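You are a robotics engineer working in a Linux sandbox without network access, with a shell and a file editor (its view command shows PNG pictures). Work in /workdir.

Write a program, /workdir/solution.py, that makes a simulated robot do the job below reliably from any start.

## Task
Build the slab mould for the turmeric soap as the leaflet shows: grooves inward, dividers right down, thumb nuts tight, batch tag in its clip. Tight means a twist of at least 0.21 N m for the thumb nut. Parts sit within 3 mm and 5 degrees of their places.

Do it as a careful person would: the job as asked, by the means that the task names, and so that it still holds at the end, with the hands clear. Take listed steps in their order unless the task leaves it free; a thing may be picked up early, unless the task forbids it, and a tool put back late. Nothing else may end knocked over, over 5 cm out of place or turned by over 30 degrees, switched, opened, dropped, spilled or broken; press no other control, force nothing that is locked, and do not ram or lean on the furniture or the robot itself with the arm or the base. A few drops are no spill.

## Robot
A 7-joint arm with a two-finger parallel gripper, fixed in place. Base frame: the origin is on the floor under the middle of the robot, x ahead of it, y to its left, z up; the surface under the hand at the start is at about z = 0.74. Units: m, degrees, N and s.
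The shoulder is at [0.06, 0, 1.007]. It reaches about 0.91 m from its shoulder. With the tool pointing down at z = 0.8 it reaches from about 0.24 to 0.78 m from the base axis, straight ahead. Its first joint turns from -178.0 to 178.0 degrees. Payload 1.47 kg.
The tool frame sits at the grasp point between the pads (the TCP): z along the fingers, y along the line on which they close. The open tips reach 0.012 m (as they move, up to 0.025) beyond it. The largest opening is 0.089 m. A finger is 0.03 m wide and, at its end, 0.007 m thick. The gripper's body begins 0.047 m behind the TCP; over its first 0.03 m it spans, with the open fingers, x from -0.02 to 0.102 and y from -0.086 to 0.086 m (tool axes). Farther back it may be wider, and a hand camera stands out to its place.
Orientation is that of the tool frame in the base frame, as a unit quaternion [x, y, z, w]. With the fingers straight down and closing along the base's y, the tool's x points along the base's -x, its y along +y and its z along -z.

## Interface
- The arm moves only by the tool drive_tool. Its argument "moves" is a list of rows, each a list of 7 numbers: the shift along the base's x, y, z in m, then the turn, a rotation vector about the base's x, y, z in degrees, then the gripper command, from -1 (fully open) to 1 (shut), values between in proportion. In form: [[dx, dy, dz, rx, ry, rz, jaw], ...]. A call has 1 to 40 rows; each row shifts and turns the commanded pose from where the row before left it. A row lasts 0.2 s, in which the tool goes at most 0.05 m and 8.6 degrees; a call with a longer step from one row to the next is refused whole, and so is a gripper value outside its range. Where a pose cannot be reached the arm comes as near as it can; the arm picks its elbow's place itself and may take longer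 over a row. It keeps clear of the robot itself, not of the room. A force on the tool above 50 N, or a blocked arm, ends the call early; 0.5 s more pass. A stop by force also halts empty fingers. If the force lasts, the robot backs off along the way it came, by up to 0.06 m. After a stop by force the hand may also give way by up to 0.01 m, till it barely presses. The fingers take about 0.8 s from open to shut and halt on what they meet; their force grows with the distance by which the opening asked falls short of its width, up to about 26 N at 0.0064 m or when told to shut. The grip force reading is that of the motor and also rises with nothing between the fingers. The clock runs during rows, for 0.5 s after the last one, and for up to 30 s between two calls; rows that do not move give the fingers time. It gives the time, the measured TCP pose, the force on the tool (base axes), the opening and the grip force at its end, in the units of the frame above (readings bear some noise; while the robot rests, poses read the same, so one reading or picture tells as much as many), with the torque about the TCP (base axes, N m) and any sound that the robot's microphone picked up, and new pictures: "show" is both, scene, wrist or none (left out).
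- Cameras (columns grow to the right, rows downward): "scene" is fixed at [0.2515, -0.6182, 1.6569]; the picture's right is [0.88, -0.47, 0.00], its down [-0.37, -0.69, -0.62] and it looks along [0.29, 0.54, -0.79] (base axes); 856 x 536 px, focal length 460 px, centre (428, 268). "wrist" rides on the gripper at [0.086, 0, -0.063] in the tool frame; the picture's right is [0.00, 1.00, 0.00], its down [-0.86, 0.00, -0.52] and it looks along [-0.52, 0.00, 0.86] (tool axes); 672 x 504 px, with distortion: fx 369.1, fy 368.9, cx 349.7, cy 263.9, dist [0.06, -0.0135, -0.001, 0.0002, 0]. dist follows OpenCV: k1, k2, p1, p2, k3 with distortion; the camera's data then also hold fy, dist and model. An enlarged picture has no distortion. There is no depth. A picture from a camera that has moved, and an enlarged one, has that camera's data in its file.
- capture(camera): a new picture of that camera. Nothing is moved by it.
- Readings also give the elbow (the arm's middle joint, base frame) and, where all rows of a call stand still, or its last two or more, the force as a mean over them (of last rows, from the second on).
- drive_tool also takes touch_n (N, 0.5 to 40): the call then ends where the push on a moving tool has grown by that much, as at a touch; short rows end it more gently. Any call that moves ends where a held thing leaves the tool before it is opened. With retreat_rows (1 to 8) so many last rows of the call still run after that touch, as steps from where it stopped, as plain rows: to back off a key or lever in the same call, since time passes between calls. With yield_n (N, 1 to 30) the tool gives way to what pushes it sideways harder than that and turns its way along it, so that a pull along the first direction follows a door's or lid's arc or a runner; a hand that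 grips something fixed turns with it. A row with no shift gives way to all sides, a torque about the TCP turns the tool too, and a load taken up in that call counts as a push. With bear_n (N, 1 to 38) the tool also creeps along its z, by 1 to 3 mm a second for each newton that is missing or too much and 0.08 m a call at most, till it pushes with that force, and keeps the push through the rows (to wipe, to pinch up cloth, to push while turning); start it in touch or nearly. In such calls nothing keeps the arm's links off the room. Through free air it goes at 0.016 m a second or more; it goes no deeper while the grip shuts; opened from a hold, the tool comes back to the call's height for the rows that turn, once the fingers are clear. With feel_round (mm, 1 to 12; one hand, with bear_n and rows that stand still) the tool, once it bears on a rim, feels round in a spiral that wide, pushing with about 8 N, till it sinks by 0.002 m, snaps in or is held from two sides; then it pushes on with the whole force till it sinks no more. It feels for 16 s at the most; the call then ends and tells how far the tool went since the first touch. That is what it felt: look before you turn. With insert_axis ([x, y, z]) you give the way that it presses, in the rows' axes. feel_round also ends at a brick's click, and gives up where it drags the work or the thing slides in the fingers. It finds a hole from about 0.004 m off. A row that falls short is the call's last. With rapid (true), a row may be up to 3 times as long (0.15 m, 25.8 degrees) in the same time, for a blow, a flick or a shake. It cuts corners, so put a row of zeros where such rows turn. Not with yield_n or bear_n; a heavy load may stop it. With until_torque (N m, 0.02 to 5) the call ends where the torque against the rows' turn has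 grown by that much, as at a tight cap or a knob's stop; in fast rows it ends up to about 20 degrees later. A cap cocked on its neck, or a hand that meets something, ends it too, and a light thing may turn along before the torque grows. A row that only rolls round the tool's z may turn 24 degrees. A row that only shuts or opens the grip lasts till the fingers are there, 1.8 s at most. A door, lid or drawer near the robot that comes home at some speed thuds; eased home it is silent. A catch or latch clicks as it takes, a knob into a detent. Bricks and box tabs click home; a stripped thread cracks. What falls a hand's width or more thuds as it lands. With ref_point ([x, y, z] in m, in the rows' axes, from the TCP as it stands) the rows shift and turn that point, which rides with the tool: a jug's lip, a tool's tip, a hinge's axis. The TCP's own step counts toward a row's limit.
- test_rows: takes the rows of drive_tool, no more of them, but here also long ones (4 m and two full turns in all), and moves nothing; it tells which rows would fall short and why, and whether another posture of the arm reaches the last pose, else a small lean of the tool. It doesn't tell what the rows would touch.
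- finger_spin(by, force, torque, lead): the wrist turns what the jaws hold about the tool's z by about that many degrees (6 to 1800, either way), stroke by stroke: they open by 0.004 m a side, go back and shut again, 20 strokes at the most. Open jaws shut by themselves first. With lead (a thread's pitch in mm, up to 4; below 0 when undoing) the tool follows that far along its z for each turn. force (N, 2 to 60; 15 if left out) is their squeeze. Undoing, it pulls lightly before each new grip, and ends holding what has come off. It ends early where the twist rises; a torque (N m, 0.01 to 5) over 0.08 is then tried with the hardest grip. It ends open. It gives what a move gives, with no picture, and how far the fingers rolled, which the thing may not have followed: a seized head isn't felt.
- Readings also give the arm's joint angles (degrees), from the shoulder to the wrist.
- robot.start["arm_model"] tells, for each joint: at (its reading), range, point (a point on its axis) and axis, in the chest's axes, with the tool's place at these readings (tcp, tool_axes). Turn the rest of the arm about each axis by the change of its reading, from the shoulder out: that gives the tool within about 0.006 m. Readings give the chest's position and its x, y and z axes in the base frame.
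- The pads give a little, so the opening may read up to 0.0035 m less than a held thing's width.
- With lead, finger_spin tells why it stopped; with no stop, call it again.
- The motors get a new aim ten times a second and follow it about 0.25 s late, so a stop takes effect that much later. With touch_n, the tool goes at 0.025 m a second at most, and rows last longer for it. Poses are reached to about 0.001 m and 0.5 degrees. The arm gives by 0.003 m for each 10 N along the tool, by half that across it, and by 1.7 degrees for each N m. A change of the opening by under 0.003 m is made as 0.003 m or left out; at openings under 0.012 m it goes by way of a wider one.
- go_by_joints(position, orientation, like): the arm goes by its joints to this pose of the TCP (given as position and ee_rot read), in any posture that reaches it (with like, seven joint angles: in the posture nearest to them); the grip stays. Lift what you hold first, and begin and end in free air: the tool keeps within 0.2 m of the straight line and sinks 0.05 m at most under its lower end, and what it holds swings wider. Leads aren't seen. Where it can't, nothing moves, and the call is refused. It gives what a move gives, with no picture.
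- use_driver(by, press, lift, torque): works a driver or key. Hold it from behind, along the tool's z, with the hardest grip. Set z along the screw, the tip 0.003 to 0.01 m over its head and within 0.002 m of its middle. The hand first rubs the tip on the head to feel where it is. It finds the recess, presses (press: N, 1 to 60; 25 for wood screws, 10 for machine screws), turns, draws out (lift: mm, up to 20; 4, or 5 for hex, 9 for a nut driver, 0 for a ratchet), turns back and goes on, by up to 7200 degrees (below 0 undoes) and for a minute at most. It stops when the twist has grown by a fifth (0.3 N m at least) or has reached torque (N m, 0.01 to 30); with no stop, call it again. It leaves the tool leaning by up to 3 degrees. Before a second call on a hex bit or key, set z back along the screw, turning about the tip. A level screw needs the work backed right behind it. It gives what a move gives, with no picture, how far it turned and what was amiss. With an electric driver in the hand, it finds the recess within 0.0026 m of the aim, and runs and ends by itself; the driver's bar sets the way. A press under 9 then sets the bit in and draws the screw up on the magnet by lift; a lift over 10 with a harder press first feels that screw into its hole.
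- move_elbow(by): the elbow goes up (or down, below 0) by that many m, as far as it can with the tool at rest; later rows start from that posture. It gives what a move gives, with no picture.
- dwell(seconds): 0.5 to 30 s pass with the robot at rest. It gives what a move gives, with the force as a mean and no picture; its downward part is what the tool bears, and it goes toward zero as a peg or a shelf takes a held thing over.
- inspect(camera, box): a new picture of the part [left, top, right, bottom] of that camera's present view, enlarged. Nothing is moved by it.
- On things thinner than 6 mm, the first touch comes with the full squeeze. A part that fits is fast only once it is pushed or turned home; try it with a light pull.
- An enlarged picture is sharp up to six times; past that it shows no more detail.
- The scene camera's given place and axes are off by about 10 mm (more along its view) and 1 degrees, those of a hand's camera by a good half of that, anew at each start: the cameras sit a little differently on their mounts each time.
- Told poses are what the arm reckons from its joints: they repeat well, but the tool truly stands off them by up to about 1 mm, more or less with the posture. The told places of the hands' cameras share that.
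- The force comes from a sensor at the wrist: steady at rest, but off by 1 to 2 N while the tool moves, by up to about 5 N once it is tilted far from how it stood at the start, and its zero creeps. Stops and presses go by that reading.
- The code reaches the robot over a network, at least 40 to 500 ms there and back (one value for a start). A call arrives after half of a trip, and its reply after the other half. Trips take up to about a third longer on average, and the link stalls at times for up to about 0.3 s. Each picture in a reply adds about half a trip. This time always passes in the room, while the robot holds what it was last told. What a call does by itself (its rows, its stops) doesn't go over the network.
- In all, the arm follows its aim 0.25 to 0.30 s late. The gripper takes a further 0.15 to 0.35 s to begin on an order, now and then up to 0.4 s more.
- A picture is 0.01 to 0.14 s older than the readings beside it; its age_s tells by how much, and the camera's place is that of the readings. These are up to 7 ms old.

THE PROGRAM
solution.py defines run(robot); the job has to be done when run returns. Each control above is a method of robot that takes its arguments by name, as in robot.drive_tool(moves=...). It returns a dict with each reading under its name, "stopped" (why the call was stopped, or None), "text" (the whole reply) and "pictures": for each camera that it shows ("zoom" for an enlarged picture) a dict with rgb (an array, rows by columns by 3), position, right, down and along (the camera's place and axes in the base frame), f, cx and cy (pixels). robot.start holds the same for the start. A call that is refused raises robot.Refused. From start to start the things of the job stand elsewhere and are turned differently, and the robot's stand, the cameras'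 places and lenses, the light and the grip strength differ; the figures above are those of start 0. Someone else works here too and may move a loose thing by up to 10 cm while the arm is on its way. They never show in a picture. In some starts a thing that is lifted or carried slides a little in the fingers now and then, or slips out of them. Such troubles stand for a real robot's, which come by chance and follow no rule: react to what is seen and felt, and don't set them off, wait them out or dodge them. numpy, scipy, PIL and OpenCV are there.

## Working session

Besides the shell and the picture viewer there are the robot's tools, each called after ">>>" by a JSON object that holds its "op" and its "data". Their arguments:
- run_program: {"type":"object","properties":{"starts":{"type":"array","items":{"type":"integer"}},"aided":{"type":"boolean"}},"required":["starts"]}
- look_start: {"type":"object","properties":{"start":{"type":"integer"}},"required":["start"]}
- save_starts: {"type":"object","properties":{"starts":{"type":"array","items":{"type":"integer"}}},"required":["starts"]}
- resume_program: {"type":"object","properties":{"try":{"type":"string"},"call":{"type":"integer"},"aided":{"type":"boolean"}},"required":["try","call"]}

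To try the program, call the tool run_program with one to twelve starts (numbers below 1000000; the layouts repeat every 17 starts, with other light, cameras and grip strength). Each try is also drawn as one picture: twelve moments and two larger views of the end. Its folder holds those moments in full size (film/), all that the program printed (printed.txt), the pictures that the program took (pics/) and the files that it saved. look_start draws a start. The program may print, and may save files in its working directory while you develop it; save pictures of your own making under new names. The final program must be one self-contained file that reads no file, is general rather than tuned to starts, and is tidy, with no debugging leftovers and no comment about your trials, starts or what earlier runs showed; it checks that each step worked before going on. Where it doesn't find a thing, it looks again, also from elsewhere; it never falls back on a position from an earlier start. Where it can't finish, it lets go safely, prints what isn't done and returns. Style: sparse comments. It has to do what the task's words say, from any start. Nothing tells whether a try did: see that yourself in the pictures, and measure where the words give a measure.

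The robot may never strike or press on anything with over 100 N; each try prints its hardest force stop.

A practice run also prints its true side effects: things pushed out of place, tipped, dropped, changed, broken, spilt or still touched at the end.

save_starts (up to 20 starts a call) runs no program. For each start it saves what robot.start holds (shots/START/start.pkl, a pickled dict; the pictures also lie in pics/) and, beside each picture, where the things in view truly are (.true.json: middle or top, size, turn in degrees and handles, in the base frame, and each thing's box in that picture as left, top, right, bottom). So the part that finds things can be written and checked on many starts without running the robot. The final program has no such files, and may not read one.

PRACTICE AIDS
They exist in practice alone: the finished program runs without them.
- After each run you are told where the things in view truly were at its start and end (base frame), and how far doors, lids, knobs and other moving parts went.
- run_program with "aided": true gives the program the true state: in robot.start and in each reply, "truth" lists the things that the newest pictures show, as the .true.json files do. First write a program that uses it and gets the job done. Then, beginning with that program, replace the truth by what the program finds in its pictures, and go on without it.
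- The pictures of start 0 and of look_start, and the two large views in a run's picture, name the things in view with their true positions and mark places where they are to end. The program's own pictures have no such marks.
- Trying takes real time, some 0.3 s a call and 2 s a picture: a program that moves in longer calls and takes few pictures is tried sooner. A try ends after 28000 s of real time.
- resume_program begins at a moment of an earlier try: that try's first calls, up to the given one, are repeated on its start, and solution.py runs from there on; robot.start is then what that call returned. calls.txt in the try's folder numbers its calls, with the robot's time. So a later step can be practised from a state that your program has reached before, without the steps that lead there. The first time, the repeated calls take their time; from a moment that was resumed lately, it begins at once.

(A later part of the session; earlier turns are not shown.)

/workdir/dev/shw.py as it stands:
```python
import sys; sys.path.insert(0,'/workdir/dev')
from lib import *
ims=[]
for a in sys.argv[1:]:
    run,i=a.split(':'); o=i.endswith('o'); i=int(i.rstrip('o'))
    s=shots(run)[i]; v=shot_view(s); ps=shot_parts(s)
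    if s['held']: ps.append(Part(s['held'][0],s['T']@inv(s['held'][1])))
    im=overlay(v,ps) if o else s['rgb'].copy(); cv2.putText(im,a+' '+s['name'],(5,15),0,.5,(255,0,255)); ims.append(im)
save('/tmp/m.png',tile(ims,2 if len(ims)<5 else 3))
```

```bash
cd /workdir; for s in 182 222 227 235; do echo "=== $s"; awk '/rearrange cross/{if(!n)n=NR} {a[NR]=$0} END{for(i=n;i<=NR;i++)print a[i]}' runs/037_start$s/log.txt | grep "rearrange\|drag\|transfer\|SURPRISE\|^# \|gripped\|Trouble\|examined" | sed 's/array//g; s/  */ /g' | cut -c1-140 | head -42; done
```

```text
=== 182
# rearrange cross divider [(([191.6, 29.7, -16.3]), ([ 0.1, -100. , 0. ]))]
 drag [ 2.9 -29.9 0. ] [ -0. -0. -100.]
 examined 0.89 [ 0.6 -0.2 4.8 0.1 7.3 -0. ] [ 0.2 -100. 0.1]
# rearrange cross divider [(([200.1, 33.2, -16.2]), ([ 0.2, -100. , 0.1]))]
 drag [ -0.9 -30. 0. ] [ -0. -0. -100.]
 examined 0.83 [-0.3 -0.4 7.8 0.4 1.2 -0.2] [ 0.4 -100. 0.8]
# rearrange cross divider [(([221.1, 32.9, -15.7]), ([ 0.4, -100. , 0.8]))]
 transfer cost 0.00 [ 0. -18.4 0. -90. -0. -0. ] open 64 1
SURPRISE the fingers met something
 examined 0.85 [ 0.6 -0. 0.5 4.1 0. 0.2] [ 0.2 -100. 0.1]
# rearrange cross divider [(([221. , 33. , -16.2]), ([ 0.2, -100. , 0.1]))]
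 transfer cost 0.52 [ 3.6 -20.7 0. -89.8 -7.9 7.9] open 64 1
SURPRISE the fingers met something
 examined 0.83 [0.7 0.3 0.1 5.4 0.1 0.4] [ 0.2 -100. 0.9]
# rearrange cross divider [(([221.1, 32.8, -15.7]), ([ 0.2, -100. , 0.9]))]
 transfer cost 1.65 [ 41.4 -20.7 0. -89.8 7.9 -7.9] open 64 1
SURPRISE the fingers met something
 examined 0.85 [ 0.7 0.1 -0.6 4.4 0.2 0.2] [ 0.3 -100. 0.7]
# rearrange cross divider [(([221.1, 32.9, -16. ]), ([ 0.3, -100. , 0.7]))]
 drag [-30. 1.5 0. ] [ -0. -0. -100.]
 examined 0.86 [-2.7 0.7 0.5 -0.3 0.2 0.1] [ 0. -100. 0.1]
# rearrange cross divider [(([218.3, 3.8, -16.1]), ([ 0. , -100. , 0.1]))]
 transfer cost 1.50 [-60. -18.4 0. -90. -0. -0. ] open 64 1
SURPRISE the fingers met something
 examined 0.87 [ 0.3 0.7 -0.9 4.6 0.1 0. ] [ 0.3 -100. 0.2]
# rearrange cross divider [(([218.4, 3.7, -16.5]), ([ 0.3, -100. , 0.2]))]
 transfer cost 1.65 [-48.6 -20.7 0. -89.8 7.9 -7.9] open 64 1
SURPRISE the fingers met something
 examined 0.86 [ 0.6 1.3 -0.5 0.6 0.2 0.3] [ 0.2 -100. -0.2]
# rearrange cross divider [(([218.4, 4. , -16.4]), ([ 0.2, -100. , -0.2]))]
 transfer cost 2.02 [-56.4 -20.7 0. -89.8 -7.9 7.9] open 64 1
SURPRISE the fingers met something
 examined 0.87 [-0.3 -1.5 -0.7 -1.3 -0.1 0.2] [ -0.2 100. 0.3]
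# rearrange cross divider [(([218.5, 3.7, -16.5]), ([ -0.2, 100. , 0.3]))]
 drag [-22.2 -20.1 0. ] [ -0. -0. -100.]
 examined 0.84 [-0.3 0.8 1.9 0.6 2.5 -0. ] [ -0.2 100. -0.8]
# rearrange cross divider [(([234.6, -16.1, -16.2]), ([ -0.2, 100. , -0.8]))]
 transfer cost 1.90 [ -11.3 22.2 0. -10.7 -122.1 122.1] open 56 1
SURPRISE the fingers met something
 examined 0.86 [-0.9 0.8 -1.5 -1.3 -0.1 0.3] [ -0.2 100. -0.1]
# rearrange cross divider [(([234.6, -16.1, -16.5]), ([ -0.2, 100. , -0.1]))]
 transfer cost 2.02 [ 63.6 20.7 0. -10.7 -122.1 122.1] open 64 1
=== 222
# rearrange cross divider [(([190.4, 47.6, -13.3]), ([-0.6, 98.1, 19.3]))]
 drag [29.9 -2.1 0. ] [ -0. 0. -100.]
 examined 0.92 [-1.9 -0. 0.2 0.6 0.1 0. ] [-0.6 98.3 18.3]
# rearrange cross divider [(([190.8, 78.9, -13.4]), ([-0.6, 98.3, 18.3]))]
SURPRISE there is no way to take the cross divider
 examined 0.93 [-0.5 0.4 -0.2 -0.1 0. -0.1] [-0.8 98.5 17.5]
# rearrange cross divider [(([190.8, 78.8, -13.5]), ([-0.8, 98.5, 17.5]))]
SURPRISE there is no way to take the cross divider
 examined 0.92 [-0.4 0.5 -0.1 -0.4 0. 0. ] [-0.7 98.4 17.8]
# rearrange cross divider [(([190.9, 78.8, -13.5]), ([-0.7, 98.4, 17.8]))]
SURPRISE there is no way to take the cross divider
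 examined 0.91 [-0.2 0.3 -0.1 -0.4 -0. 0.1] [-0.6 98.4 17.9]
# rearrange cross divider [(([191. , 78.9, -13.6]), ([-0.6, 98.4, 17.9]))]
SURPRISE there is no way to take the cross divider
 examined 0.92 [-0.5 0.9 -0. -0.8 0. -0.1] [-0.9 98.2 18.7]
# rearrange cross divider [(([190.8, 78.8, -13.1]), ([-0.9, 98.2, 18.7]))]
SURPRISE there is no way to take the cross divider
 examined 0.93 [-0.3 0.8 -0.1 -0.5 -0.1 -0. ] [-0.7 98.3 18.1]
# rearrange cross divider [(([190.8, 78.8, -13.2]), ([-0.7, 98.3, 18.1]))]
SURPRISE there is no way to take the cross divider
 examined 0.91 [-0.2 0.8 -0.1 -0.5 -0. -0.1] [-0.8 98.3 18.1]
# rearrange cross divider [(([190.8, 78.9, -13. ]), ([-0.8, 98.3, 18.1]))]
SURPRISE there is no way to take the cross divider
 examined 0.92 [-0.2 0.8 -0. -0.8 -0. -0.1] [-0.9 98.3 18.4]
# rearrange cross divider [(([190.8, 79. , -13.3]), ([-0.9, 98.3, 18.4]))]
SURPRISE there is no way to take the cross divider
 raise Trouble(str(surprise)) from None
<run_path>.Trouble: there is no way to take the cross divider
=== 227
# rearrange cross divider [(([186.2, 47.4, -12.5]), ([-0.4, 97.3, 23.1]))]
 drag [-179.8 -8.5 0. ] [ -0. -0. -100.]
 examined 0.93 [-4.8 0.8 -2.6 -0.5 -0.6 -0.2] [-0.6 97.1 24. ]
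# rearrange cross divider [(([182.6, -83.9, -12.3]), ([-0.6, 97.1, 24. ]))]
 transfer cost 0.00 [ -0. -0. 17.4 166.3 68.9 0. ] open 42 1
 gripped 0.0 short 0.0
SURPRISE the fingers missed the thumb nut
 if any(self.rearrange(part, group is parts) for part in group):
 if any(self.rearrange(part, group is parts) for part in group):
 File "solution.py", line 1724, in rearrange
 return self.rearrange(nuts[0], True)
 File "solution.py", line 1716, in rearrange
 self.pick(part, transfer[0])
=== 235
# rearrange cross divider [(([172.9, 26.9, -6.2]), ([ 0.5, -84.4, 53.7]))]
 drag [-150. -3.1 0. ] [ -0. -0. -100.]
 examined 0.91 [-1.6 0.8 0.6 -2.3 1.3 -0.8] [ 0.5 -86.5 50.2]
# rearrange cross divider [(([174.1, -73.9, -6.3]), ([ 0.5, -86.5, 50.2]))]
# cross divider [303. 65.9 11.2] [ 0.4 0.2 100. ] cost 0.00 G [ 0. 0. 13.8] z [ 0. -0. -100.] 2128s
 gripped 3.9 short 0.0
# rearrange cross divider [(([174.1, -73.9, -6.3]), ([ 0.5, -86.5, 50.2]))]
# cross divider [344.2 67.6 11.1] [ 0.5 0. 100. ] cost 0.00 G [ 0. 0. 13.8] z [ 0. -0. -100.] 2186s
 gripped 3.9 short 0.0
# rearrange cross divider [(([174.1, -73.9, -6.3]), ([ 0.5, -86.5, 50.2]))]
# rearrange cross divider [(([174.1, -73.9, -6.3]), ([ 0.5, -86.5, 50.2]))]
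 drag [150. -0.8 0. ] [ -1.2 -25.9 -96.6]
 examined 0.92 [-3.4 -0.6 1.7 0.9 0.2 0. ] [ 0.3 -85.7 51.6]
# rearrange cross divider [(([173.6, -50.6, -6.2]), ([ 0.3, -85.7, 51.6]))]
 drag [-90. 0.7 0. ] [ 2.1 50. -86.6]
 examined 0.92 [ 1.2 -0. 0.6 -1.5 2.1 -1.4] [ 0.5 -87. 49.4]
# rearrange cross divider [(([ 173.1, -137.8, -6.8]), ([ 0.5, -87. , 49.4]))]
# rearrange cross divider [(([ 173.1, -137.8, -6.8]), ([ 0.5, -87. , 49.4]))]
 drag [149.8 -8. 0. ] [ -0. -0. -100.]
 examined 0.93 [-0.6 -0.4 1.3 -1.1 -2.3 1.4] [ 0.3 -87.9 47.7]
# rearrange cross divider [(([ 175.5, -107.2, -7.1]), ([ 0.3, -87.9, 47.7]))]
 transfer cost 1.22 [ 4.2 4.2 20. 157.2 65.1 -27.7] open 42 1
 gripped 28.1 short 3.5
 if any(self.rearrange(part, group is parts) for part in group):
 if any(self.rearrange(part, group is parts) for part in group):
 File "solution.py", line 1724, in rearrange
 return self.rearrange(nuts[0], True)
 File "solution.py", line 1717, in rearrange
 self.set_down(*transfer[1:])
```

```bash
cd /workdir; for s in 227 235; do echo "=== $s"; awk '/forced drop/{if(!n)n=NR} /rearrange cross/{if(!m)m=NR} {a[NR]=$0} END{for(i=n;i<=m;i++)print a[i]}' runs/037_start$s/log.txt | grep "rearrange\|drag\|transfer\|SURPRISE\|^# \|Trouble\|^survey\|DROP" | sed 's/array//g; s/  */ /g; s/seat.*cpu/cpu/; s/cost.*\] //' | cut -c1-130 | head -50; done; for s in 211 230 182 222; do echo "=== $s"; grep "rearrange short\|drag\|transfer\|SURPRISE\|forced\|DONE" runs/037_start$s/log.txt | sed 's/array//g; s/  */ /g' | cut -c1-110| head -9; done
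```

```text
=== 227
# forced drop short wall 0.18172562802787215
 DROPPED [534.2 -21.1 904.2]
SURPRISE the part slipped out
survey bt96 tn95 sw94 cb94 cd93 cd93 cd93 cd93 cb92 ld92 ld91 tn87 tn94 sw92 tn94 12 cpu 124s mem 220MB
# rearrange short wall [(([172.4, 14.5, -0.6]), ([ -1.5, -82.8, 56. ]))]
 drag [-28.3 10. 0. ] [ -0. -0. -100.]
# rearrange short wall [(([172.4, 14.5, -0.6]), ([ -1.5, -82.8, 56. ]))]
 transfer open 64 1
SURPRISE the fingers met something
survey bt96 tn95 tn95 cb94 tn94 sw94 cd94 cd93 cd93 cb93 sw93 cd93 ld92 ld91 tn88 12 cpu 167s mem 220MB
# rearrange short wall [(([172.3, 14.6, -1. ]), ([ -1.6, -82.9, 55.9]))]
 transfer open 64 1
SURPRISE the fingers met something
survey bt96 tn95 cb95 tn94 tn94 sw94 cd93 cd93 cd93 cd93 cb93 ld92 sw92 ld91 tn88 12 cpu 193s mem 220MB
# rearrange short wall [(([172.4, 14.6, -0.5]), ([ -1.6, -82.9, 55.9]))]
 transfer open 42 1
# rearrange short wall [(([172.4, 14.6, -0.5]), ([ -1.6, -82.9, 55.9]))]
 drag [-29.5 -5.6 0. ] [ -0. -0. -100.]
# rearrange short wall [(([171.1, -11.5, -1.1]), ([ -1.5, -81.8, 57.5]))]
 transfer open 56 1
SURPRISE the fingers met something
survey bt96 sw95 cb95 tn95 cd94 tn94 cd94 tn94 cd93 cd93 cb93 ld92 ld91 tn84 sw80 15 cpu 278s mem 220MB
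# rearrange short wall [(([172.4, 14.2, -0.8]), ([ -1.6, -82.7, 56.2]))]
 drag [-29.5 -5.6 0. ] [ -0. -0. -100.]
# rearrange short wall [(([171.8, 7. , -0.5]), ([ -2.8, -81.8, 57.4]))]
 drag [-29.5 -5.6 0. ] [ -0. -0. -100.]
# rearrange short wall [(([170.6, -22.9, -0.7]), ([ -2.1, -81.6, 57.8]))]
 transfer open 56 1
SURPRISE the fingers met something
survey bt95 cb94 tn94 tn94 tn94 cd94 sw94 cd93 cd93 cb92 cd92 ld92 ld92 tn87 sw93 12 cpu 353s mem 225MB
# rearrange short wall [(([172.5, 13.6, -0.9]), ([ -1.7, -83.3, 55.3]))]
 drag [-59. -11.1 0. ] [ -0. -0. -100.]
# rearrange short wall [(([170.5, -36.5, 0.1]), ([ -2.8, -82.3, 56.8]))]
 drag [-29.5 -5.6 0. ] [ -0. -0. -100.]
# rearrange short wall [(([169.3, -62. , 1.1]), ([ -3.3, -82.5, 56.4]))]
 transfer open 56 1
SURPRISE the fingers met something
survey bt96 tn95 cb94 tn94 tn94 cd94 sw94 cd93 cd93 cd93 cb92 ld92 ld91 tn87 sw92 12 cpu 446s mem 225MB
# rearrange short wall [(([172.3, 12.2, -1.1]), ([ -1.3, -83.1, 55.6]))]
 drag [-119.9 -5.7 0. ] [ 0. -0. -100.]
# rearrange short wall [(([180. , -92.1, -0.9]), ([ -0. , -95.6, 29.2]))]
 transfer open 64 1
# short wall [24.2 32.6 36.8] [ 38.4 -92.3 1.5] 1697s
# short wall [435.1 52.7 12.4] [ 0.2 0.2 100. ] 1759s
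# long divider [-290.7 36.1 12. ] [ 0.1 0.3 100. ] 1830s
# long divider [-328.6 38. 11.9] [ 0. 0.1 100. ] 1891s
# cross divider [221.7 62.7 11.8] [ 0.1 0.4 100. ] 1950s
# cross divider [262.9 60.7 11.8] [ 0.2 0.2 100. ] 2012s
# forced drop cross divider 0.18683992815087044
 DROPPED [563.7 -24.8 904.2]
=== 235
# forced drop short wall 0.17571613698915434
 DROPPED [603.3 -22.7 904.5]
SURPRISE the part slipped out
survey tn93 tn93 tn93 cd92 cb92 cd92 cd92 cd92 cb90 bt90 sw90 tn90 ld90 ld86 sw90 12 cpu 104s mem 216MB
# short wall [177.1 16.4 3.4] [ 1.2 0.8 100. ] 322s
# short wall [434.4 71. 11. ] [ 0.5 -0.1 100. ] 394s
# long divider [-327.4 15.1 12.5] [ -0.4 -0.4 100. ] 453s
# long divider [-365.3 15.7 12.4] [ 0.4 0.5 100. ] 502s
SURPRISE the long divider is not in its place
survey cd94 cb94 cd93 cd93 cd93 tn93 cb92 tn92 tn91 tn90 bt90 30 cpu 529s mem 429MB
SURPRISE no long divider is in sight
survey cd94 cb93 cd93 cd93 cd92 tn92 cb92 tn92 tn91 tn90 bt90 33 cpu 950s mem 471MB
SURPRISE no long divider is in sight
survey cd93 cb93 cd93 cd93 cd93 tn92 tn92 cb92 tn92 tn90 bt89 36 cpu 1476s mem 510MB
SURPRISE no long divider is in sight
survey tn93 cd93 cd93 cd92 bt92 cb92 cd92 cb92 tn92 tn92 tn90 ld86 15 cpu 1522s mem 510MB
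# long divider [ 2. 29. 48.5] [22.9 0.2 97.3] 1886s
# cross divider [220.8 62.3 11.5] [ 0.4 0. 100. ] 1933s
# cross divider [261.7 64. 11.3] [ 0.4 0.3 100. ] 1982s
# forced drop cross divider 0.19169685020747396
 DROPPED [631. -39.6 904.9]
SURPRISE the part slipped out
survey tn94 tn93 tn92 cd92 cb92 cb92 cd92 tn91 bt91 cd86 12 cpu 1546s mem 510MB
# rearrange cross divider [(([172.9, 26.9, -6.2]), ([ 0.5, -84.4, 53.7]))]
=== 211
# forced drop short wall 0.18005366326925218
SURPRISE the part slipped out
# forced drop cross divider 0.18802763111084558
SURPRISE the part slipped out
# forced drop cross divider 0.17695060318479583
SURPRISE the part slipped out
DONE 891s cpu 107s mem 218MB
=== 230
# forced drop short wall 0.19238181368849416
SURPRISE the part slipped out
# forced drop cross divider 0.20098438009219893
SURPRISE the part slipped out
# forced drop cross divider 0.1837465884409191
SURPRISE the part slipped out
DONE 1020s cpu 112s mem 217MB
=== 182
SURPRISE the part slipped out
# forced drop short wall 0.17705269498264667
SURPRISE the part slipped out
# forced drop cross divider 0.18388082981044257
SURPRISE the part slipped out
 drag [ 2.9 -29.9 0. ] [ -0. -0. -100.]
 drag [ -0.9 -30. 0. ] [ -0. -0. -100.]
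 transfer cost 0.00 [ 0. -18.4 0. -90. -0. -0. ] open 64 1
SURPRISE the fingers met something
=== 222
# forced drop short wall 0.18075817580116013
SURPRISE the part slipped out
# forced drop cross divider 0.1950323223206661
SURPRISE the part slipped out
 drag [29.9 -2.1 0. ] [ -0. 0. -100.]
SURPRISE there is no way to take the cross divider
SURPRISE there is no way to take the cross divider
SURPRISE there is no way to take the cross divider
SURPRISE there is no way to take the cross divider
```

```bash
cd /workdir; awk '/# long divider \[-365/{p=1} p{print} /SURPRISE the long/{if(p)exit}' runs/037_start235/trace.txt | sed 's/  */ /g' | cut -c1-190 | head -90
```

```text
# long divider [-365.3 15.7 12.4] [ 0.4 0.5 100. ] cost 0.90 G [-16.4 0. 16. ] z [ 17.4 -0. -98.5] 502s
@274 506s travel<my_travel [569.6 516.1 892.8] tilt [10.4 0.3] yaw -90.1 F [-0.2 0.5 -0.2] M [ 0. -3. 0.] w 18.9 
 [66 locate 506s]
 locate 0.81 [-0.7 -0.3 -0.9 -0. 0. 0. ]
@276 508s pick<my_pick [566.6 517.6 892.6] tilt [10.4 0.3] yaw -90.0 F [ 0. 0. -0.3] M [3. 1. 0.] w 18.9 
@277 511s creep<pick [569.4 519.5 827.7] tilt [10.4 0.3] yaw -90.0 F [ 0. 0. -0.4] M [ 2. -1. 1.] w 18.9 
@278 513s creep<pick [577. 519.2 787.9] tilt [10.4 0.3] yaw -90.0 F [-0.1 0.2 -0.2] M [-2. -2. -1.] w 18.9 
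@279 515s grip<pick<my_pick [576.1 520. 788.3] tilt [10.4 0.3] yaw -90.0 F [-0.1 -0. -0. ] M [ 4. 1. -1.] w 3.9 
 gripped 3.9 short 0.0
 [67 pick 515s]
 in hand [85.1 82.5] 0.85 [ 0.3 -0. 0.1 0. 0. -0. ]
@281 517s creep<pick [576.2 519.7 818.8] tilt [10.4 0.5] yaw -90.0 F [-0.2 0.1 -0.8] M [-1. -3. 0.] w 3.9 
@282 521s travel<my_travel [612.1 138.7 907. ] tilt [ 0.1 10.3] yaw 0.8 F [ 0.1 -0.3 -0.7] M [0. 5. 1.] w 3.9 
@283 523s elbow_up<travel<my_travel<hover [611.1 138.4 906.9] tilt [-0.1 9.9] yaw 0.7 F [ 0. -0.1 -1. ] M [4. 0. 0.] w 3.9 
@284 525s creep<hover [611. 138.5 868.3] tilt [-0.1 10.1] yaw 0.7 F [ 0.3 -0.1 -0.8] M [2. 6. 1.] w 3.9 
@285 526s rest<hover<put_in [611.2 138.5 868.6] tilt [-0.1 10.1] yaw 0.7 F [ 0.3 -0. -0.8] M [1. 6. 1.] w 3.9 
 [68 hover 526s]
 in hand [47.2 44.5 42.2 54.5 56.8 47.9] 0.57 [ 0. 0.1 -16.3 -0. -0. -0. ]
 mould 0.91 1071 [ 0.5 -0.5 -0.9 -0. -0. -0. ]
@287 528s shift<hover [610.7 137.7 888.1] tilt [-0.2 10. ] yaw 0.7 F [ 0.2 0. -0.7] M [1. 5. 1.] w 3.9 
@288 529s creep<hover [610.2 137.5 884.2] tilt [-0.1 10.1] yaw 0.7 F [ 0.1 0.1 -0.9] M [0. 3. 2.] w 3.9 
@289 530s rest<hover<put_in [610.3 137.2 884.3] tilt [-0.1 10.1] yaw 0.7 F [ 0.1 0.2 -0.7] M [-3. 1. 2.] w 3.9 
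 [69 hover 530s]
 in hand [60.5 58. 55.4 44.7 40.1 35.7] 0.61 [-0. 0.1 -0. 0. -0. 0. ]
 mould 0.91 1192 [ 0.3 0.2 -0. -0. -0. 0. ]
@291 533s lower<enter [611.1 137.6 877.4] tilt [ 0.3 10.3] yaw 0.7 F [-0.2 0. -0.7] M [ 0. -2. 0.] w 3.9 
 lower [ 0.5 0.1 0.4 -0.2 -0.1 0.1]
@292 535s lower<enter [611.5 137.9 870.8] tilt [ 0.3 10.3] yaw 0.7 F [-0.1 0.1 -0.9] M [0. 1. 1.] w 3.9 
 lower [ 0.8 -0.3 -0.2 -0.2 -0.1 0.1]
@293 537s lower<enter [610.9 137.1 862.7] tilt [ 0.2 10.4] yaw 0.2 F [ 0.1 0. -0.6] M [-1. 1. 2.] w 3.9 
 lower [ 0. 0.2 -0.3 -0.1 -0.2 -0.4]
 load 0.2 0.03
 left 46.7
@294 539s shift<enter [611.3 137.1 859.7] tilt [ 0.2 10.4] yaw 0.2 F [ 0. -0.1 -0.5] M [0. 3. 2.] w 3.9 
 load 0.2 0.05
 left 43.7
 [70 height_left 539s]
 in hand [60.3 57.8 55.9 49.4 40. 31.8] 0.60 [ 0. 0. 0. -0. -0. 0.]
 left 44.1
@296 541s creep<sink [611.4 135.5 839.3] tilt [ 0.2 10. ] yaw 0.1 F [-0.2 -2. -0.5] M [-9. 8. 9.] w 3.9 stopped in row 7: the force on the tool changed by as much a 
 stop: stopped in row 7: the force on the tool changed by as much as was asked; the commanded pos
 left 23.2
 [71 height_left 541s]
 in hand [52.4 54.2 50.8 50.6 36.4 36.2] 0.54 [-1.9 0.1 0.1 -0. -0. -0. ]
 left 23.7
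@298 544s sink<put_in<add [610.7 136.9 840.6] tilt [ 0.3 10.2] yaw 0.2 F [ 0. 0.2 -0.4] M [-2. 1. 1.] w 3.9 
@299 546s creep<sink [611.7 138. 834.4] tilt [0.4 9.8] yaw 0.5 F [-0.2 -0.2 0.2] M [ 3. -2. 1.] w 3.9 stopped in row 5: the force on the tool changed by as much a 
 stop: stopped in row 5: the force on the tool changed by as much as was asked; the commanded pos
 left 18.3
 [72 height_left 546s]
 in hand [64.7 62.2 64.3 60.9 46.6 44.8] 0.65 [ 0. -0.1 -0.1 -0. -0. -0. ]
 left 19.1
@301 549s sink<put_in<add [611.2 136.7 834.5] tilt [ 0.1 10. ] yaw 0.5 F [-0.1 -0.2 1.8] M [-4. 3. 0.] w 3.9 
@302 550s creep<sink [611.5 137. 834.4] tilt [ 0. 10.1] yaw 0.5 F [-0.2 0.4 0.5] M [-6. 2. 0.] w 3.9 stopped in row 3: the force on the tool changed by as much a 
 stop: stopped in row 3: the force on the tool changed by as much as was asked; the commanded pos
 left 18.4
 [73 height_left 550s]
 in hand [64.4 63.7 61.2 58.9 50.9 47.7] 0.64 [-0.2 0.1 -0.1 0. -0. 0.1]
 left 18.5
@304 554s sink<put_in<add [611.6 137.4 834.4] tilt [-0. 10.2] yaw 0.5 F [-0.4 0.2 -0.4] M [-1. -4. -1.] w 3.9 
@305 555s creep<sink [612. 137.4 834.2] tilt [-0.1 10.2] yaw 0.6 F [-0.5 0.1 0.2] M [9. 0. 3.] w 3.9 stopped in row 3: the force on the tool changed by as much a 
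 stop: stopped in row 3: the force on the tool changed by as much as was asked; the commanded pos
 left 18.1
 [74 height_left 555s]
 in hand [64.1 61.6 63.3 58. 54.5 45.7] 0.64 [ 0. 0. -0.1 -0. -0. -0.1]
 left 18.1
@307 558s sink<put_in<add [611.5 137. 834.3] tilt [ 0.1 10.2] yaw 0.5 F [-0.1 -0.2 -0.1] M [13. 1. 2.] w 3.9 
 left 18.1
@308 560s shift<release [611.4 136.9 834.3] tilt [ 0.1 10.2] yaw 0.5 F [-0. -0.3 -0.4] M [4. 0. 1.] w 3.9 
@309 561s grip<release<put_in [611.4 136.9 834.3] tilt [-0. 10.2] yaw 0.5 F [-0. -0.3 -0.3] M [5. 0. 1.] w 12.9 
@310 563s withdraw<release [611.8 127. 888.1] tilt [ 0.1 10. ] yaw 0.5 F [ 0. 0.1 -0.5] M [1. 3. 1.] w 12.9 
@311 567s travel<my_travel [513.3 152.9 954. ] tilt [25.4 0.1] yaw -89.8 F [-0.3 0.2 -0.3] M [-4. -2. -3.] w 6.0 
@312 568s rest<peer<overview [513.4 152.9 953.9] tilt [25.4 0.1] yaw -89.8 F [-0.2 0.3 -0.3] M [-2. -3. -1.] w 6.0 
 [75 overview 568s]
 mould 0.77 1703 [-1.8 0.5 0.6 0. 0. 0.1]
@314 571s travel<my_travel [625.9 170.4 955.8] tilt [-3.6 -3.8] yaw -44.4 F [-0. -0.1 0.1] M [-2. -3. 1.] w 6.0 
@315 572s rest<peer<confirm [625.7 170.3 955.4] tilt [-3.6 -3.8] yaw -44.4 F [-0.3 0.1 0.1] M [-1. -3. 0.] w 6.0 
 [76 confirm 572s]
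 register 0.90 1417 [ 0. -0. -0. 0. 0. 0.]
 register 0.91 1136 [ 0.7 -0.3 -0.6 0. -0.2 -0. ]
 check 0.33 [ 0. -0.8 2.6 0. -0.2 -0.5]
 recheck 0.57 [-0.4 -2.8 16.1 1. 4.3 1.7]
 NOT IN PLACE
SURPRISE the long divider is not in its place
```

```bash
cd /workdir; cat src/e_find.py
```

```text
# ---------------------------------------------------------------- finding the parts

TABLE = 0.74
COLOUR = {"clamp bar": "brown", "cross divider": "blue", "long divider": "white", "long wall": "wood",
          "short wall": "wood", "batch tag": "yellow", "thumb nut": "dark"}
TURNED_OVER = pose(R=rot(EX, np.pi))
HALF_TURN = pose(R=rot(EZ, np.pi))
END_OVER_END = pose(R=rot(EY, np.pi))
CREDIBLE, SURE = 0.65, 0.83


def colour_cast(views):
    pixels = np.log(np.vstack([view.rgb[:300:4, ::4].reshape(-1, 3) for view in views]) + 4.0)
    return np.median(pixels - pixels[:, 1:2], axis=0)


def colour_mask(view, colour):
    """How much each pixel has the colour; not a number where the hand hides it."""
    hidden = view.covered(view.tool, gripper_boxes(view.opening), 0.002)
    if view.masks is None:
        logs = (np.log(cv2.GaussianBlur(view.rgb.astype(np.float32), (3, 3), 0.7) + 4) - view.lens.cast).astype(np.float32)
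        red, blue, light = logs[..., 0] - logs[..., 1], logs[..., 2] - logs[..., 1], logs.mean(-1)
        coarse = (np.where(hidden, np.median(light[~hidden]), light)[::4, ::4] * 44).astype(np.uint8)
        light = light - cv2.resize(cv2.medianBlur(coarse, 41).astype(np.float32) / 44, light.shape[::-1])
        warm = ramp(red + 0.35 * blue, 0.055, 0.085)
        masks = {"wood": warm * ramp(red + blue, 0.05, 0.0) * ramp(blue, -0.8, -0.65),
                 "brown": warm * ramp(red + blue, 0.0, 0.05),
                 "blue": ramp(blue - red, 0.25, 0.4),
                 "yellow": ramp(blue, -0.65, -0.8),
                 "white": ramp(np.hypot(red, blue), 0.13, 0.08) * ramp(light, 0.05, 0.2),
                 "dark": ramp(np.hypot(red, blue - 0.03), 0.17, 0.11) * ramp(light, -0.3, -0.55)}
        view.masks = {name: (mask * 255).astype(np.uint8) for name, mask in masks.items()}
    return np.where(hidden, np.float32(np.nan), view.masks[colour] / np.float32(255))


class Plan:
    """A level grid of places, onto which pictures are laid."""
    CELL = 0.0015
    BACKWARD = cv2.INTER_LINEAR | cv2.WARP_INVERSE_MAP

    def __init__(self, frame, low, high):
        xs, ys = (np.arange(lo, hi, self.CELL) for lo, hi in zip(low, high))
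        self.frame, self.low = frame, np.array(low)
        self.size = len(xs), len(ys)

    def layers(self, views, images, z):
        """What each image shows at the height z; not a number where it shows nothing."""
        cells = np.array([(0, 0), (1, 0), (1, 1), (0, 1)]) * self.size
        corners = np.array([self.place(cell, 0, z)[:3, 3] for cell in cells])
        layers = []
        for view, image in zip(views, images):
            seen = apply(inv(view.camera), corners) @ np.array([[view.f, 0, 0], [0, view.f, 0], [*view.centre, 1]])
            H = np.linalg.lstsq(np.c_[cells, np.ones(4)], seen, rcond=None)[0].T
            layer = cv2.warpPerspective(image, H, self.size, flags=self.BACKWARD, borderValue=np.nan)
            layer[np.add.outer(H[2, 1] * np.arange(self.size[1]), H[2, 0] * np.arange(self.size[0])) < -H[2, 2]] = np.nan
            layers.append(layer)
        return np.array(layers)

    def section(self, views, images, z):
        """The cut at the height z through what has the colour: the least and the mean of what the views show."""
        layers = self.layers(views, images, z)
        seen = (~np.isnan(layers)).sum(0, dtype=np.float32)
        least, mean = np.fmin.reduce(layers), np.nansum(layers, 0) / np.maximum(seen, 1)
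        return np.nan_to_num([least, mean]) * (seen >= min(2, len(views)))

    def place(self, cell, yaw, z):
        T = self.frame @ pose([*(self.low + np.array(cell) * self.CELL), 0], rot(EZ, yaw))
        T[2, 3] = z
        return T

    def matches(self, image, rectangles, z, least, yaws=range(0, 180, 2)):
        """Poses at which a weighted sum of means over rectangles (weight, length, width) peaks, the best first."""
        rows, columns = np.nonzero(image > 0.5)
        if not len(rows):
            return []
        centre = np.array([columns.min() + columns.max(), rows.min() + rows.max()]) / 2
        side = int(np.hypot(np.ptp(columns), np.ptp(rows))) + 60
        peaks = []
        for yaw in np.radians(yaws):
            R = rot(EZ, yaw)[:2, :2]
            back = np.c_[R, centre - R @ [side / 2, side / 2]]
            turned = cv2.warpAffine(image, back, (side, side), flags=self.BACKWARD)
            score = sum(weight * cv2.blur(turned, tuple(int(s / self.CELL) | 1 for s in size))
                        for weight, *size in rectangles)
            for _ in range(8):
                _, best, _, (x, y) = cv2.minMaxLoc(score)
                if best < least:
                    break
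                peaks.append((best, self.place(back @ [x, y, 1], yaw, z)))
                dx, dy = (int(s / self.CELL * 0.7) + 6 for s in rectangles[0][1:])
                score[max(0, y - dy):y + dy, max(0, x - dx):x + dx] = 0
        return [T for _, T in sorted(peaks, key=lambda peak: -peak[0])]


def band(inner, outer):
    """The rectangles whose sum is the mean between an inner and an outer one."""
    a, b = np.prod(inner), np.prod(outer)
    return [(b / (b - a), *outer), (-a / (b - a), *inner)]


def minus(rectangles):
    return [(-weight, *size) for weight, *size in rectangles]


def find_base(views):
    """The base as a wooden frame round its liner, with the clip on the robot's side."""
    plan = Plan(np.eye(4), (0.1, -0.6), (0.95, 0.75))
    images = [colour_mask(view, "wood") + colour_mask(view, "brown") for view in views]
    layers = plan.layers(views, images, TABLE + 0.02)
    image = (np.nansum(layers, 0) / np.maximum(1, (~np.isnan(layers)).sum(0))).astype(np.float32)
    frame = band((0.22, 0.16), (0.32, 0.24)) + minus(band((0.33, 0.25), (0.36, 0.28))) + [(-0.3, 0.2, 0.14)]
    for T in plan.matches(image, frame, TABLE + 0.02, 0.3):
        return T if T[:2, 1] @ T[:2, 3] > 0 else T @ HALF_TURN
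    return None


def unexplained(view, colour, known):
    """The colour's mask; not a number where the hand, a known part or the shade in the mould may account for the pixel."""
    image = colour_mask(view, colour)
    if colour == "dark" and any(part.place is not None for part in known):
        image[view.covered(known[0].T, np.array([[SHEET[0], SHEET[2] + 0.05 * EZ]]), 0)] = np.nan
    for part in known:
        cover = view.covered(part.T, part.shape.hull, 0.0015)
        if part.kind == "base":
            liner = view.covered(part.T, np.array([[SHEET[0] - MM * EZ, SHEET[2]]]) * 0.96, 0)
            own = {"wood": cover & ~liner, "brown": cover & ~liner, "white": cover}.get(colour, False)
            image[own & (image > 0.3)] = np.nan
        else:
            image[cover & ((image < 0.5) | (colour == COLOUR.get(part.kind, "dark")))] = np.nan
    return image


def match_lobes(nut, views, others):
    """Turns a nut about its axis until its lobes are where the views show them."""
    trials = [Part(nut.kind, nut.T @ pose(R=rot(EZ, turn * DEG))) for turn in (0, 15, -15)]
    nut.T = max(trials, key=lambda trial: refine([trial], views, others, [1, 1, 1, 0, 0, 8], windows=(1.5, 1.0))).T


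def lock_on(part, views, others, rough=1.0):
    """Fits a roughly placed part in all six freedoms. Returns its support and the number of its edge points."""
    length = part.shape.half.max()
    if part.kind == "thumb nut":
        level = [Part("frame", pose(part.p)), part]
        search(level, views, others, {0: 0.008 * rough, 1: 0.008 * rough})
        search(level, views, others, {2: 0.006 * rough})
        refine([part], views, others, [3, 3, 3, 8, 8, 0], windows=(2.5, 1.5))
        match_lobes(part, views, others)
    else:
        for scale in (rough, 0.5 * rough):
            search([part], views, others, {1: 0.005 * scale, 5: min(0.4, 0.005 * scale / length)})
            search([part], views, others, {2: 0.006 * scale, 4: min(0.2, 0.008 * scale / length)})
            search([part], views, others, {0: 0.1 * length * scale + 0.003, 3: 0.1 * scale})
    turn = min(10, 0.3 / length)
    refine([part], views, others, [3, 3, 3, 5, turn, turn])
    return refine([part], views, others, [2, 2, 2, 3, turn, turn], windows=(1.5, 1.0))


def best_fit(kind, poses, views, others, rough=1.0):
    """The best of the fits from these poses, as a part with its support."""
    views = [view for view in views if view.sees(apply(poses[0], SHAPES[kind].half * [[-0.8], [0], [0.8]])).any()]
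    fits = []
    for T in poses:
        part = Part(kind, T)
        part.support, count = lock_on(part, views, others, rough)
        part.support *= (count > 40) * (min(1, 0.6 + count / 550) if kind == "thumb nut" else 1)
        fits.append(((part.support - 0.6) * count ** 0.25, part))
    part = max(fits, key=lambda fit: fit[0])[1]
    if part.T[2, 2] < 0 and ("wall" in kind or "bar" in kind):
        part.T = part.T @ END_OVER_END
    if kind == "thumb nut" and part.T[2, 2] > 0.985:
        part.T = pose(part.p, rot(EZ, heading(part.T[:3, 0])))
    return part


def measure(kind, poses, views, others):
    """Like best_fit, but where the fit is poor it also tries postures and places that look alike."""
    part = best_fit(kind, poses, views, others)
    if part.support > SURE:
        return part
    if kind == "thumb nut":
        starts = [pose(poses[0][:3, 3], rot(EZ, yaw * DEG) @ rot(EX, tilt * DEG))
                  for tilt, step in ((0, 360), (180, 360), (45, 30), (90, 30), (135, 45)) for yaw in range(0, 360, step)]
    else:
        starts = [part.T @ turn for turn in (HALF_TURN, TURNED_OVER)]
        starts += [part.T @ pose(0.004 * np.array([0, y, z])) for y, z in ((1, 1), (1, -1), (-1, 1), (-1, -1))]
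    return best_fit(kind, [part.T] + starts, views, others, 0.7)


def overlaps(part, others):
    """Whether a part would take up the room of another. Over its place in the mould (others[0]) it may interlock."""
    inner = part.shape.hull + np.minimum(0.002, part.shape.half / 2) * [[1], [-1]]
    off_place = min(norm((apply(others[0].T, place[:3, 3]) - part.p)[:2]) for place in PLACES[part.kind])
    if off_place < 0.008 and part.T[2, 2] > 0.9:
        others = [other for other in others if other.kind == part.kind]
    return any(gap(part.T, inner, other.T, other.shape.hull) < -0.001 for other in others)


def upright_parts(kind, plan, views, known, floor):
    """Guesses for parts that stand at the height of floor, or on a board there."""
    length, width, height = 2 * SHAPES[kind].half
    images = [unexplained(view, COLOUR[kind], known) for view in views]
    racked = "divider" in kind or "tag" in kind
    cut = floor + height + (0.007 if kind == "long divider" else -0.001)
    size = (0.022, 0.022) if kind == "thumb nut" else (length, width)
    outline = [(1, *size)] + minus(band(np.add(size, 0.004), np.add(size, 0.02)))
    yaws = [0] if kind == "thumb nut" else range(0, 180, 2)
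    middle, guesses = floor + height / 2 + 0.004 * (1 + racked), []
    for T in plan.matches(plan.section(views, images, cut)[0], outline, middle, 0.35, yaws):
        guess = Part(kind, T)
        if all(gap(T, guess.shape.hull, other.T, other.shape.hull) > -0.002 * (kind == "clamp bar") + 0.003 * racked
               for other in guesses) and len(guesses) < 8:
            guesses.append(guess)
    return guesses


def surface(shape, rng, n=360):
    """Points on a shape's hull, their normals and the area that each stands for."""
    points, normals, areas = [], [], []
    total = sum(2 * (hi - lo).prod() * (1 / (hi - lo)).sum() for lo, hi in shape.hull)
    for lo, hi in shape.hull:
        for axis, side in np.ndindex(3, 2):
            area = (hi - lo).prod() / (hi - lo)[axis]
            P = rng.uniform(lo, hi, (int(n * area / total) + 4, 3))
            P[:, axis] = (lo, hi)[side][axis]
            points.append(P)
            normals += [np.eye(3)[axis] * (2 * side - 1)] * len(P)
            areas += [area / len(P)] * len(P)
    return np.vstack(points), np.array(normals), np.array(areas)


def cover_colour(kind, start, views, images):
    """The pose near start at which the part's outline covers the most of its colour and the least else."""
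    rng = np.random.default_rng(0)
    P, N, areas = surface(SHAPES[kind], rng)
    worth = [np.pad(np.nan_to_num(2 * image - 1), 1) for image in images]
    mean = np.zeros(6)
    spread = np.diag(np.square([0.008 + 0.15 * SHAPES[kind].half[0], 0.008, 0.012, 0.45, 0.12, 0.08]))
    for _ in range(12):
        tries = rng.multivariate_normal(mean, spread, 200)
        R = start[:3, :3] @ Rotation.from_euler("xyz", tries[:, 3:]).as_matrix()
        points = P @ R.transpose(0, 2, 1) + (start[:3, 3] + tries[:, :3] @ start[:3, :3].T)[:, None]
        normals = N @ R.transpose(0, 2, 1)
        score = -np.maximum(0, TABLE - 0.001 - points[..., 2].min(1)) * 30
        for view, image in zip(views, worth):
            ray = view.camera[:3, 3] - points
            x, y = np.moveaxis(np.clip(np.rint(view.project(points)) + 1, 0, view.size + 1).astype(int), -1, 0)
            score = score + (np.maximum(0, (normals * ray).sum(2)) / norm(ray, axis=2) ** 3 * image[y, x]) @ areas
        elite = tries[np.argsort(score)[-25:]]
        mean, spread = elite.mean(0), 0.75 * np.cov(elite.T) + 0.25 * spread
    return start @ pose(mean[:3], Rotation.from_euler("xyz", mean[3:]).as_matrix()), np.sort(score)[-25:].mean()


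def fallen_parts(kind, plan, views, known):
    """Fits in any posture, one by one, to the patches of a kind's colour that nothing known accounts for."""
    shape = SHAPES[kind]
    images = [unexplained(view, COLOUR[kind], known) for view in views]
    patches = []
    for z in TABLE + np.array([0.01, 0.025, 0.05, 0.075, 0.1]):
        least, mean = plan.section(views, images, z)
        solid = cv2.morphologyEx(((least > 0.5) | (mean > 0.75)).astype(np.uint8), cv2.MORPH_OPEN, np.ones((3, 3)))
        count, labels, stats, _ = cv2.connectedComponentsWithStats(cv2.morphologyEx(solid, cv2.MORPH_CLOSE, np.ones((7, 7))))
        for k in range(1, count):
            size = stats[k, cv2.CC_STAT_AREA] * plan.CELL ** 2 / (4 * np.sort(shape.half)[1:].prod())
            if 0.12 < size < 2.5:
                cells = np.argwhere(labels == k)[:, ::-1]
                axis = np.linalg.eigh(np.cov(cells.T))[1][:, 1]
                patches.append((abs(np.log(size)), plan.place(cells.mean(0), heading(axis), z)))
    tried = []
    for _, T in sorted(patches, key=lambda patch: patch[0]):
        if len(tried) == 5 or any(norm((T[:3, 3] - p) * [1, 1, 0.7]) < 0.025 for p in tried):
            continue
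        tried.append(T[:3, 3])
        near = [k for k, view in enumerate(views) if view.sees(apply(T, shape.half * [[-0.5], [0], [0.5]])).any()]
        near_views, near_images = [views[k] for k in near], [images[k] for k in near]
        nut = kind == "thumb nut"
        turns = product(range(0, 360, 90) if kind == "batch tag" else [0], [0] if nut else (0, 45, 90, 135))
        covers = [cover_colour(kind, T @ pose(R=rot(EZ, yaw * DEG) @ rot(EX, roll * DEG)), near_views, near_images)
                  for yaw, roll in turns]
        covers.sort(key=lambda cover: -cover[1])
        starts = [cover @ flip for cover, _ in covers[:2] for flip in (np.eye(4), TURNED_OVER)]
        part = measure(kind, [pose(starts[0][:3, 3])] if nut else starts, near_views, known)
        log('    fallen?', kind, part.p * 1e3, part.T[2, :3], round(part.support, 2))  # dev
        yield part


def find_parts(views, mould, wanted, earlier=()):
    """The loose parts that the views show; wanted tells how many of each kind there are, earlier where some were."""
    plan = Plan(mould[0].T, (-0.72, -0.24), (0.72, 0.3))
    fits, found = [], []

    def missing(kind):
        return wanted[kind] - sum(part.kind == kind for part in found)

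    def accept(new, least=SURE - 0.05):
        fits.extend(new)
        for part in sorted(fits, key=lambda part: -part.support):
            if part.support > least and missing(part.kind) and not overlaps(part, mould + found):
                found.append(part)

    def refit(part):
        neighbours = [other for other in earlier if norm(other.p - part.p) > 0.01]
        return best_fit(part.kind, [part.T], views, mould + neighbours, 0.5)

    unmoved = [part for part in map(refit, earlier) if part.support > SURE - 0.1]
    for view in views * bool(unmoved):
        register(view, mould + unmoved)
    accept(map(refit, earlier))
    for floor in (TABLE, TABLE + 0.066)[:1 + (len(mould) > 2)]:
        for kind in filter(missing, COLOUR):
            guesses = upright_parts(kind, plan, views, mould + found, floor)
            accept([measure(kind, [guess.T] + [guess.T @ HALF_TURN] * ("wall" in kind), views,
                            mould + found + [other for other in guesses if other is not guess]) for guess in guesses])
    for kind in filter(missing, COLOUR):
        for part in fallen_parts(kind, plan, views, mould + found):
            accept([part])
            if not missing(kind):
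                break
    accept([], CREDIBLE)
    # Parts that hide each other are made out better once the others are known.
    accept([best_fit(part.kind, [part.T], views, mould + found) for part in earlier
            if missing(part.kind) and not overlaps(part, mould + found)], CREDIBLE)
    return found
```

```bash
cd /workdir/dev; python shw.py 037_start235:68o 037_start235:70o 037_start235:75 037_start235:76
```

```text
(no output)
```

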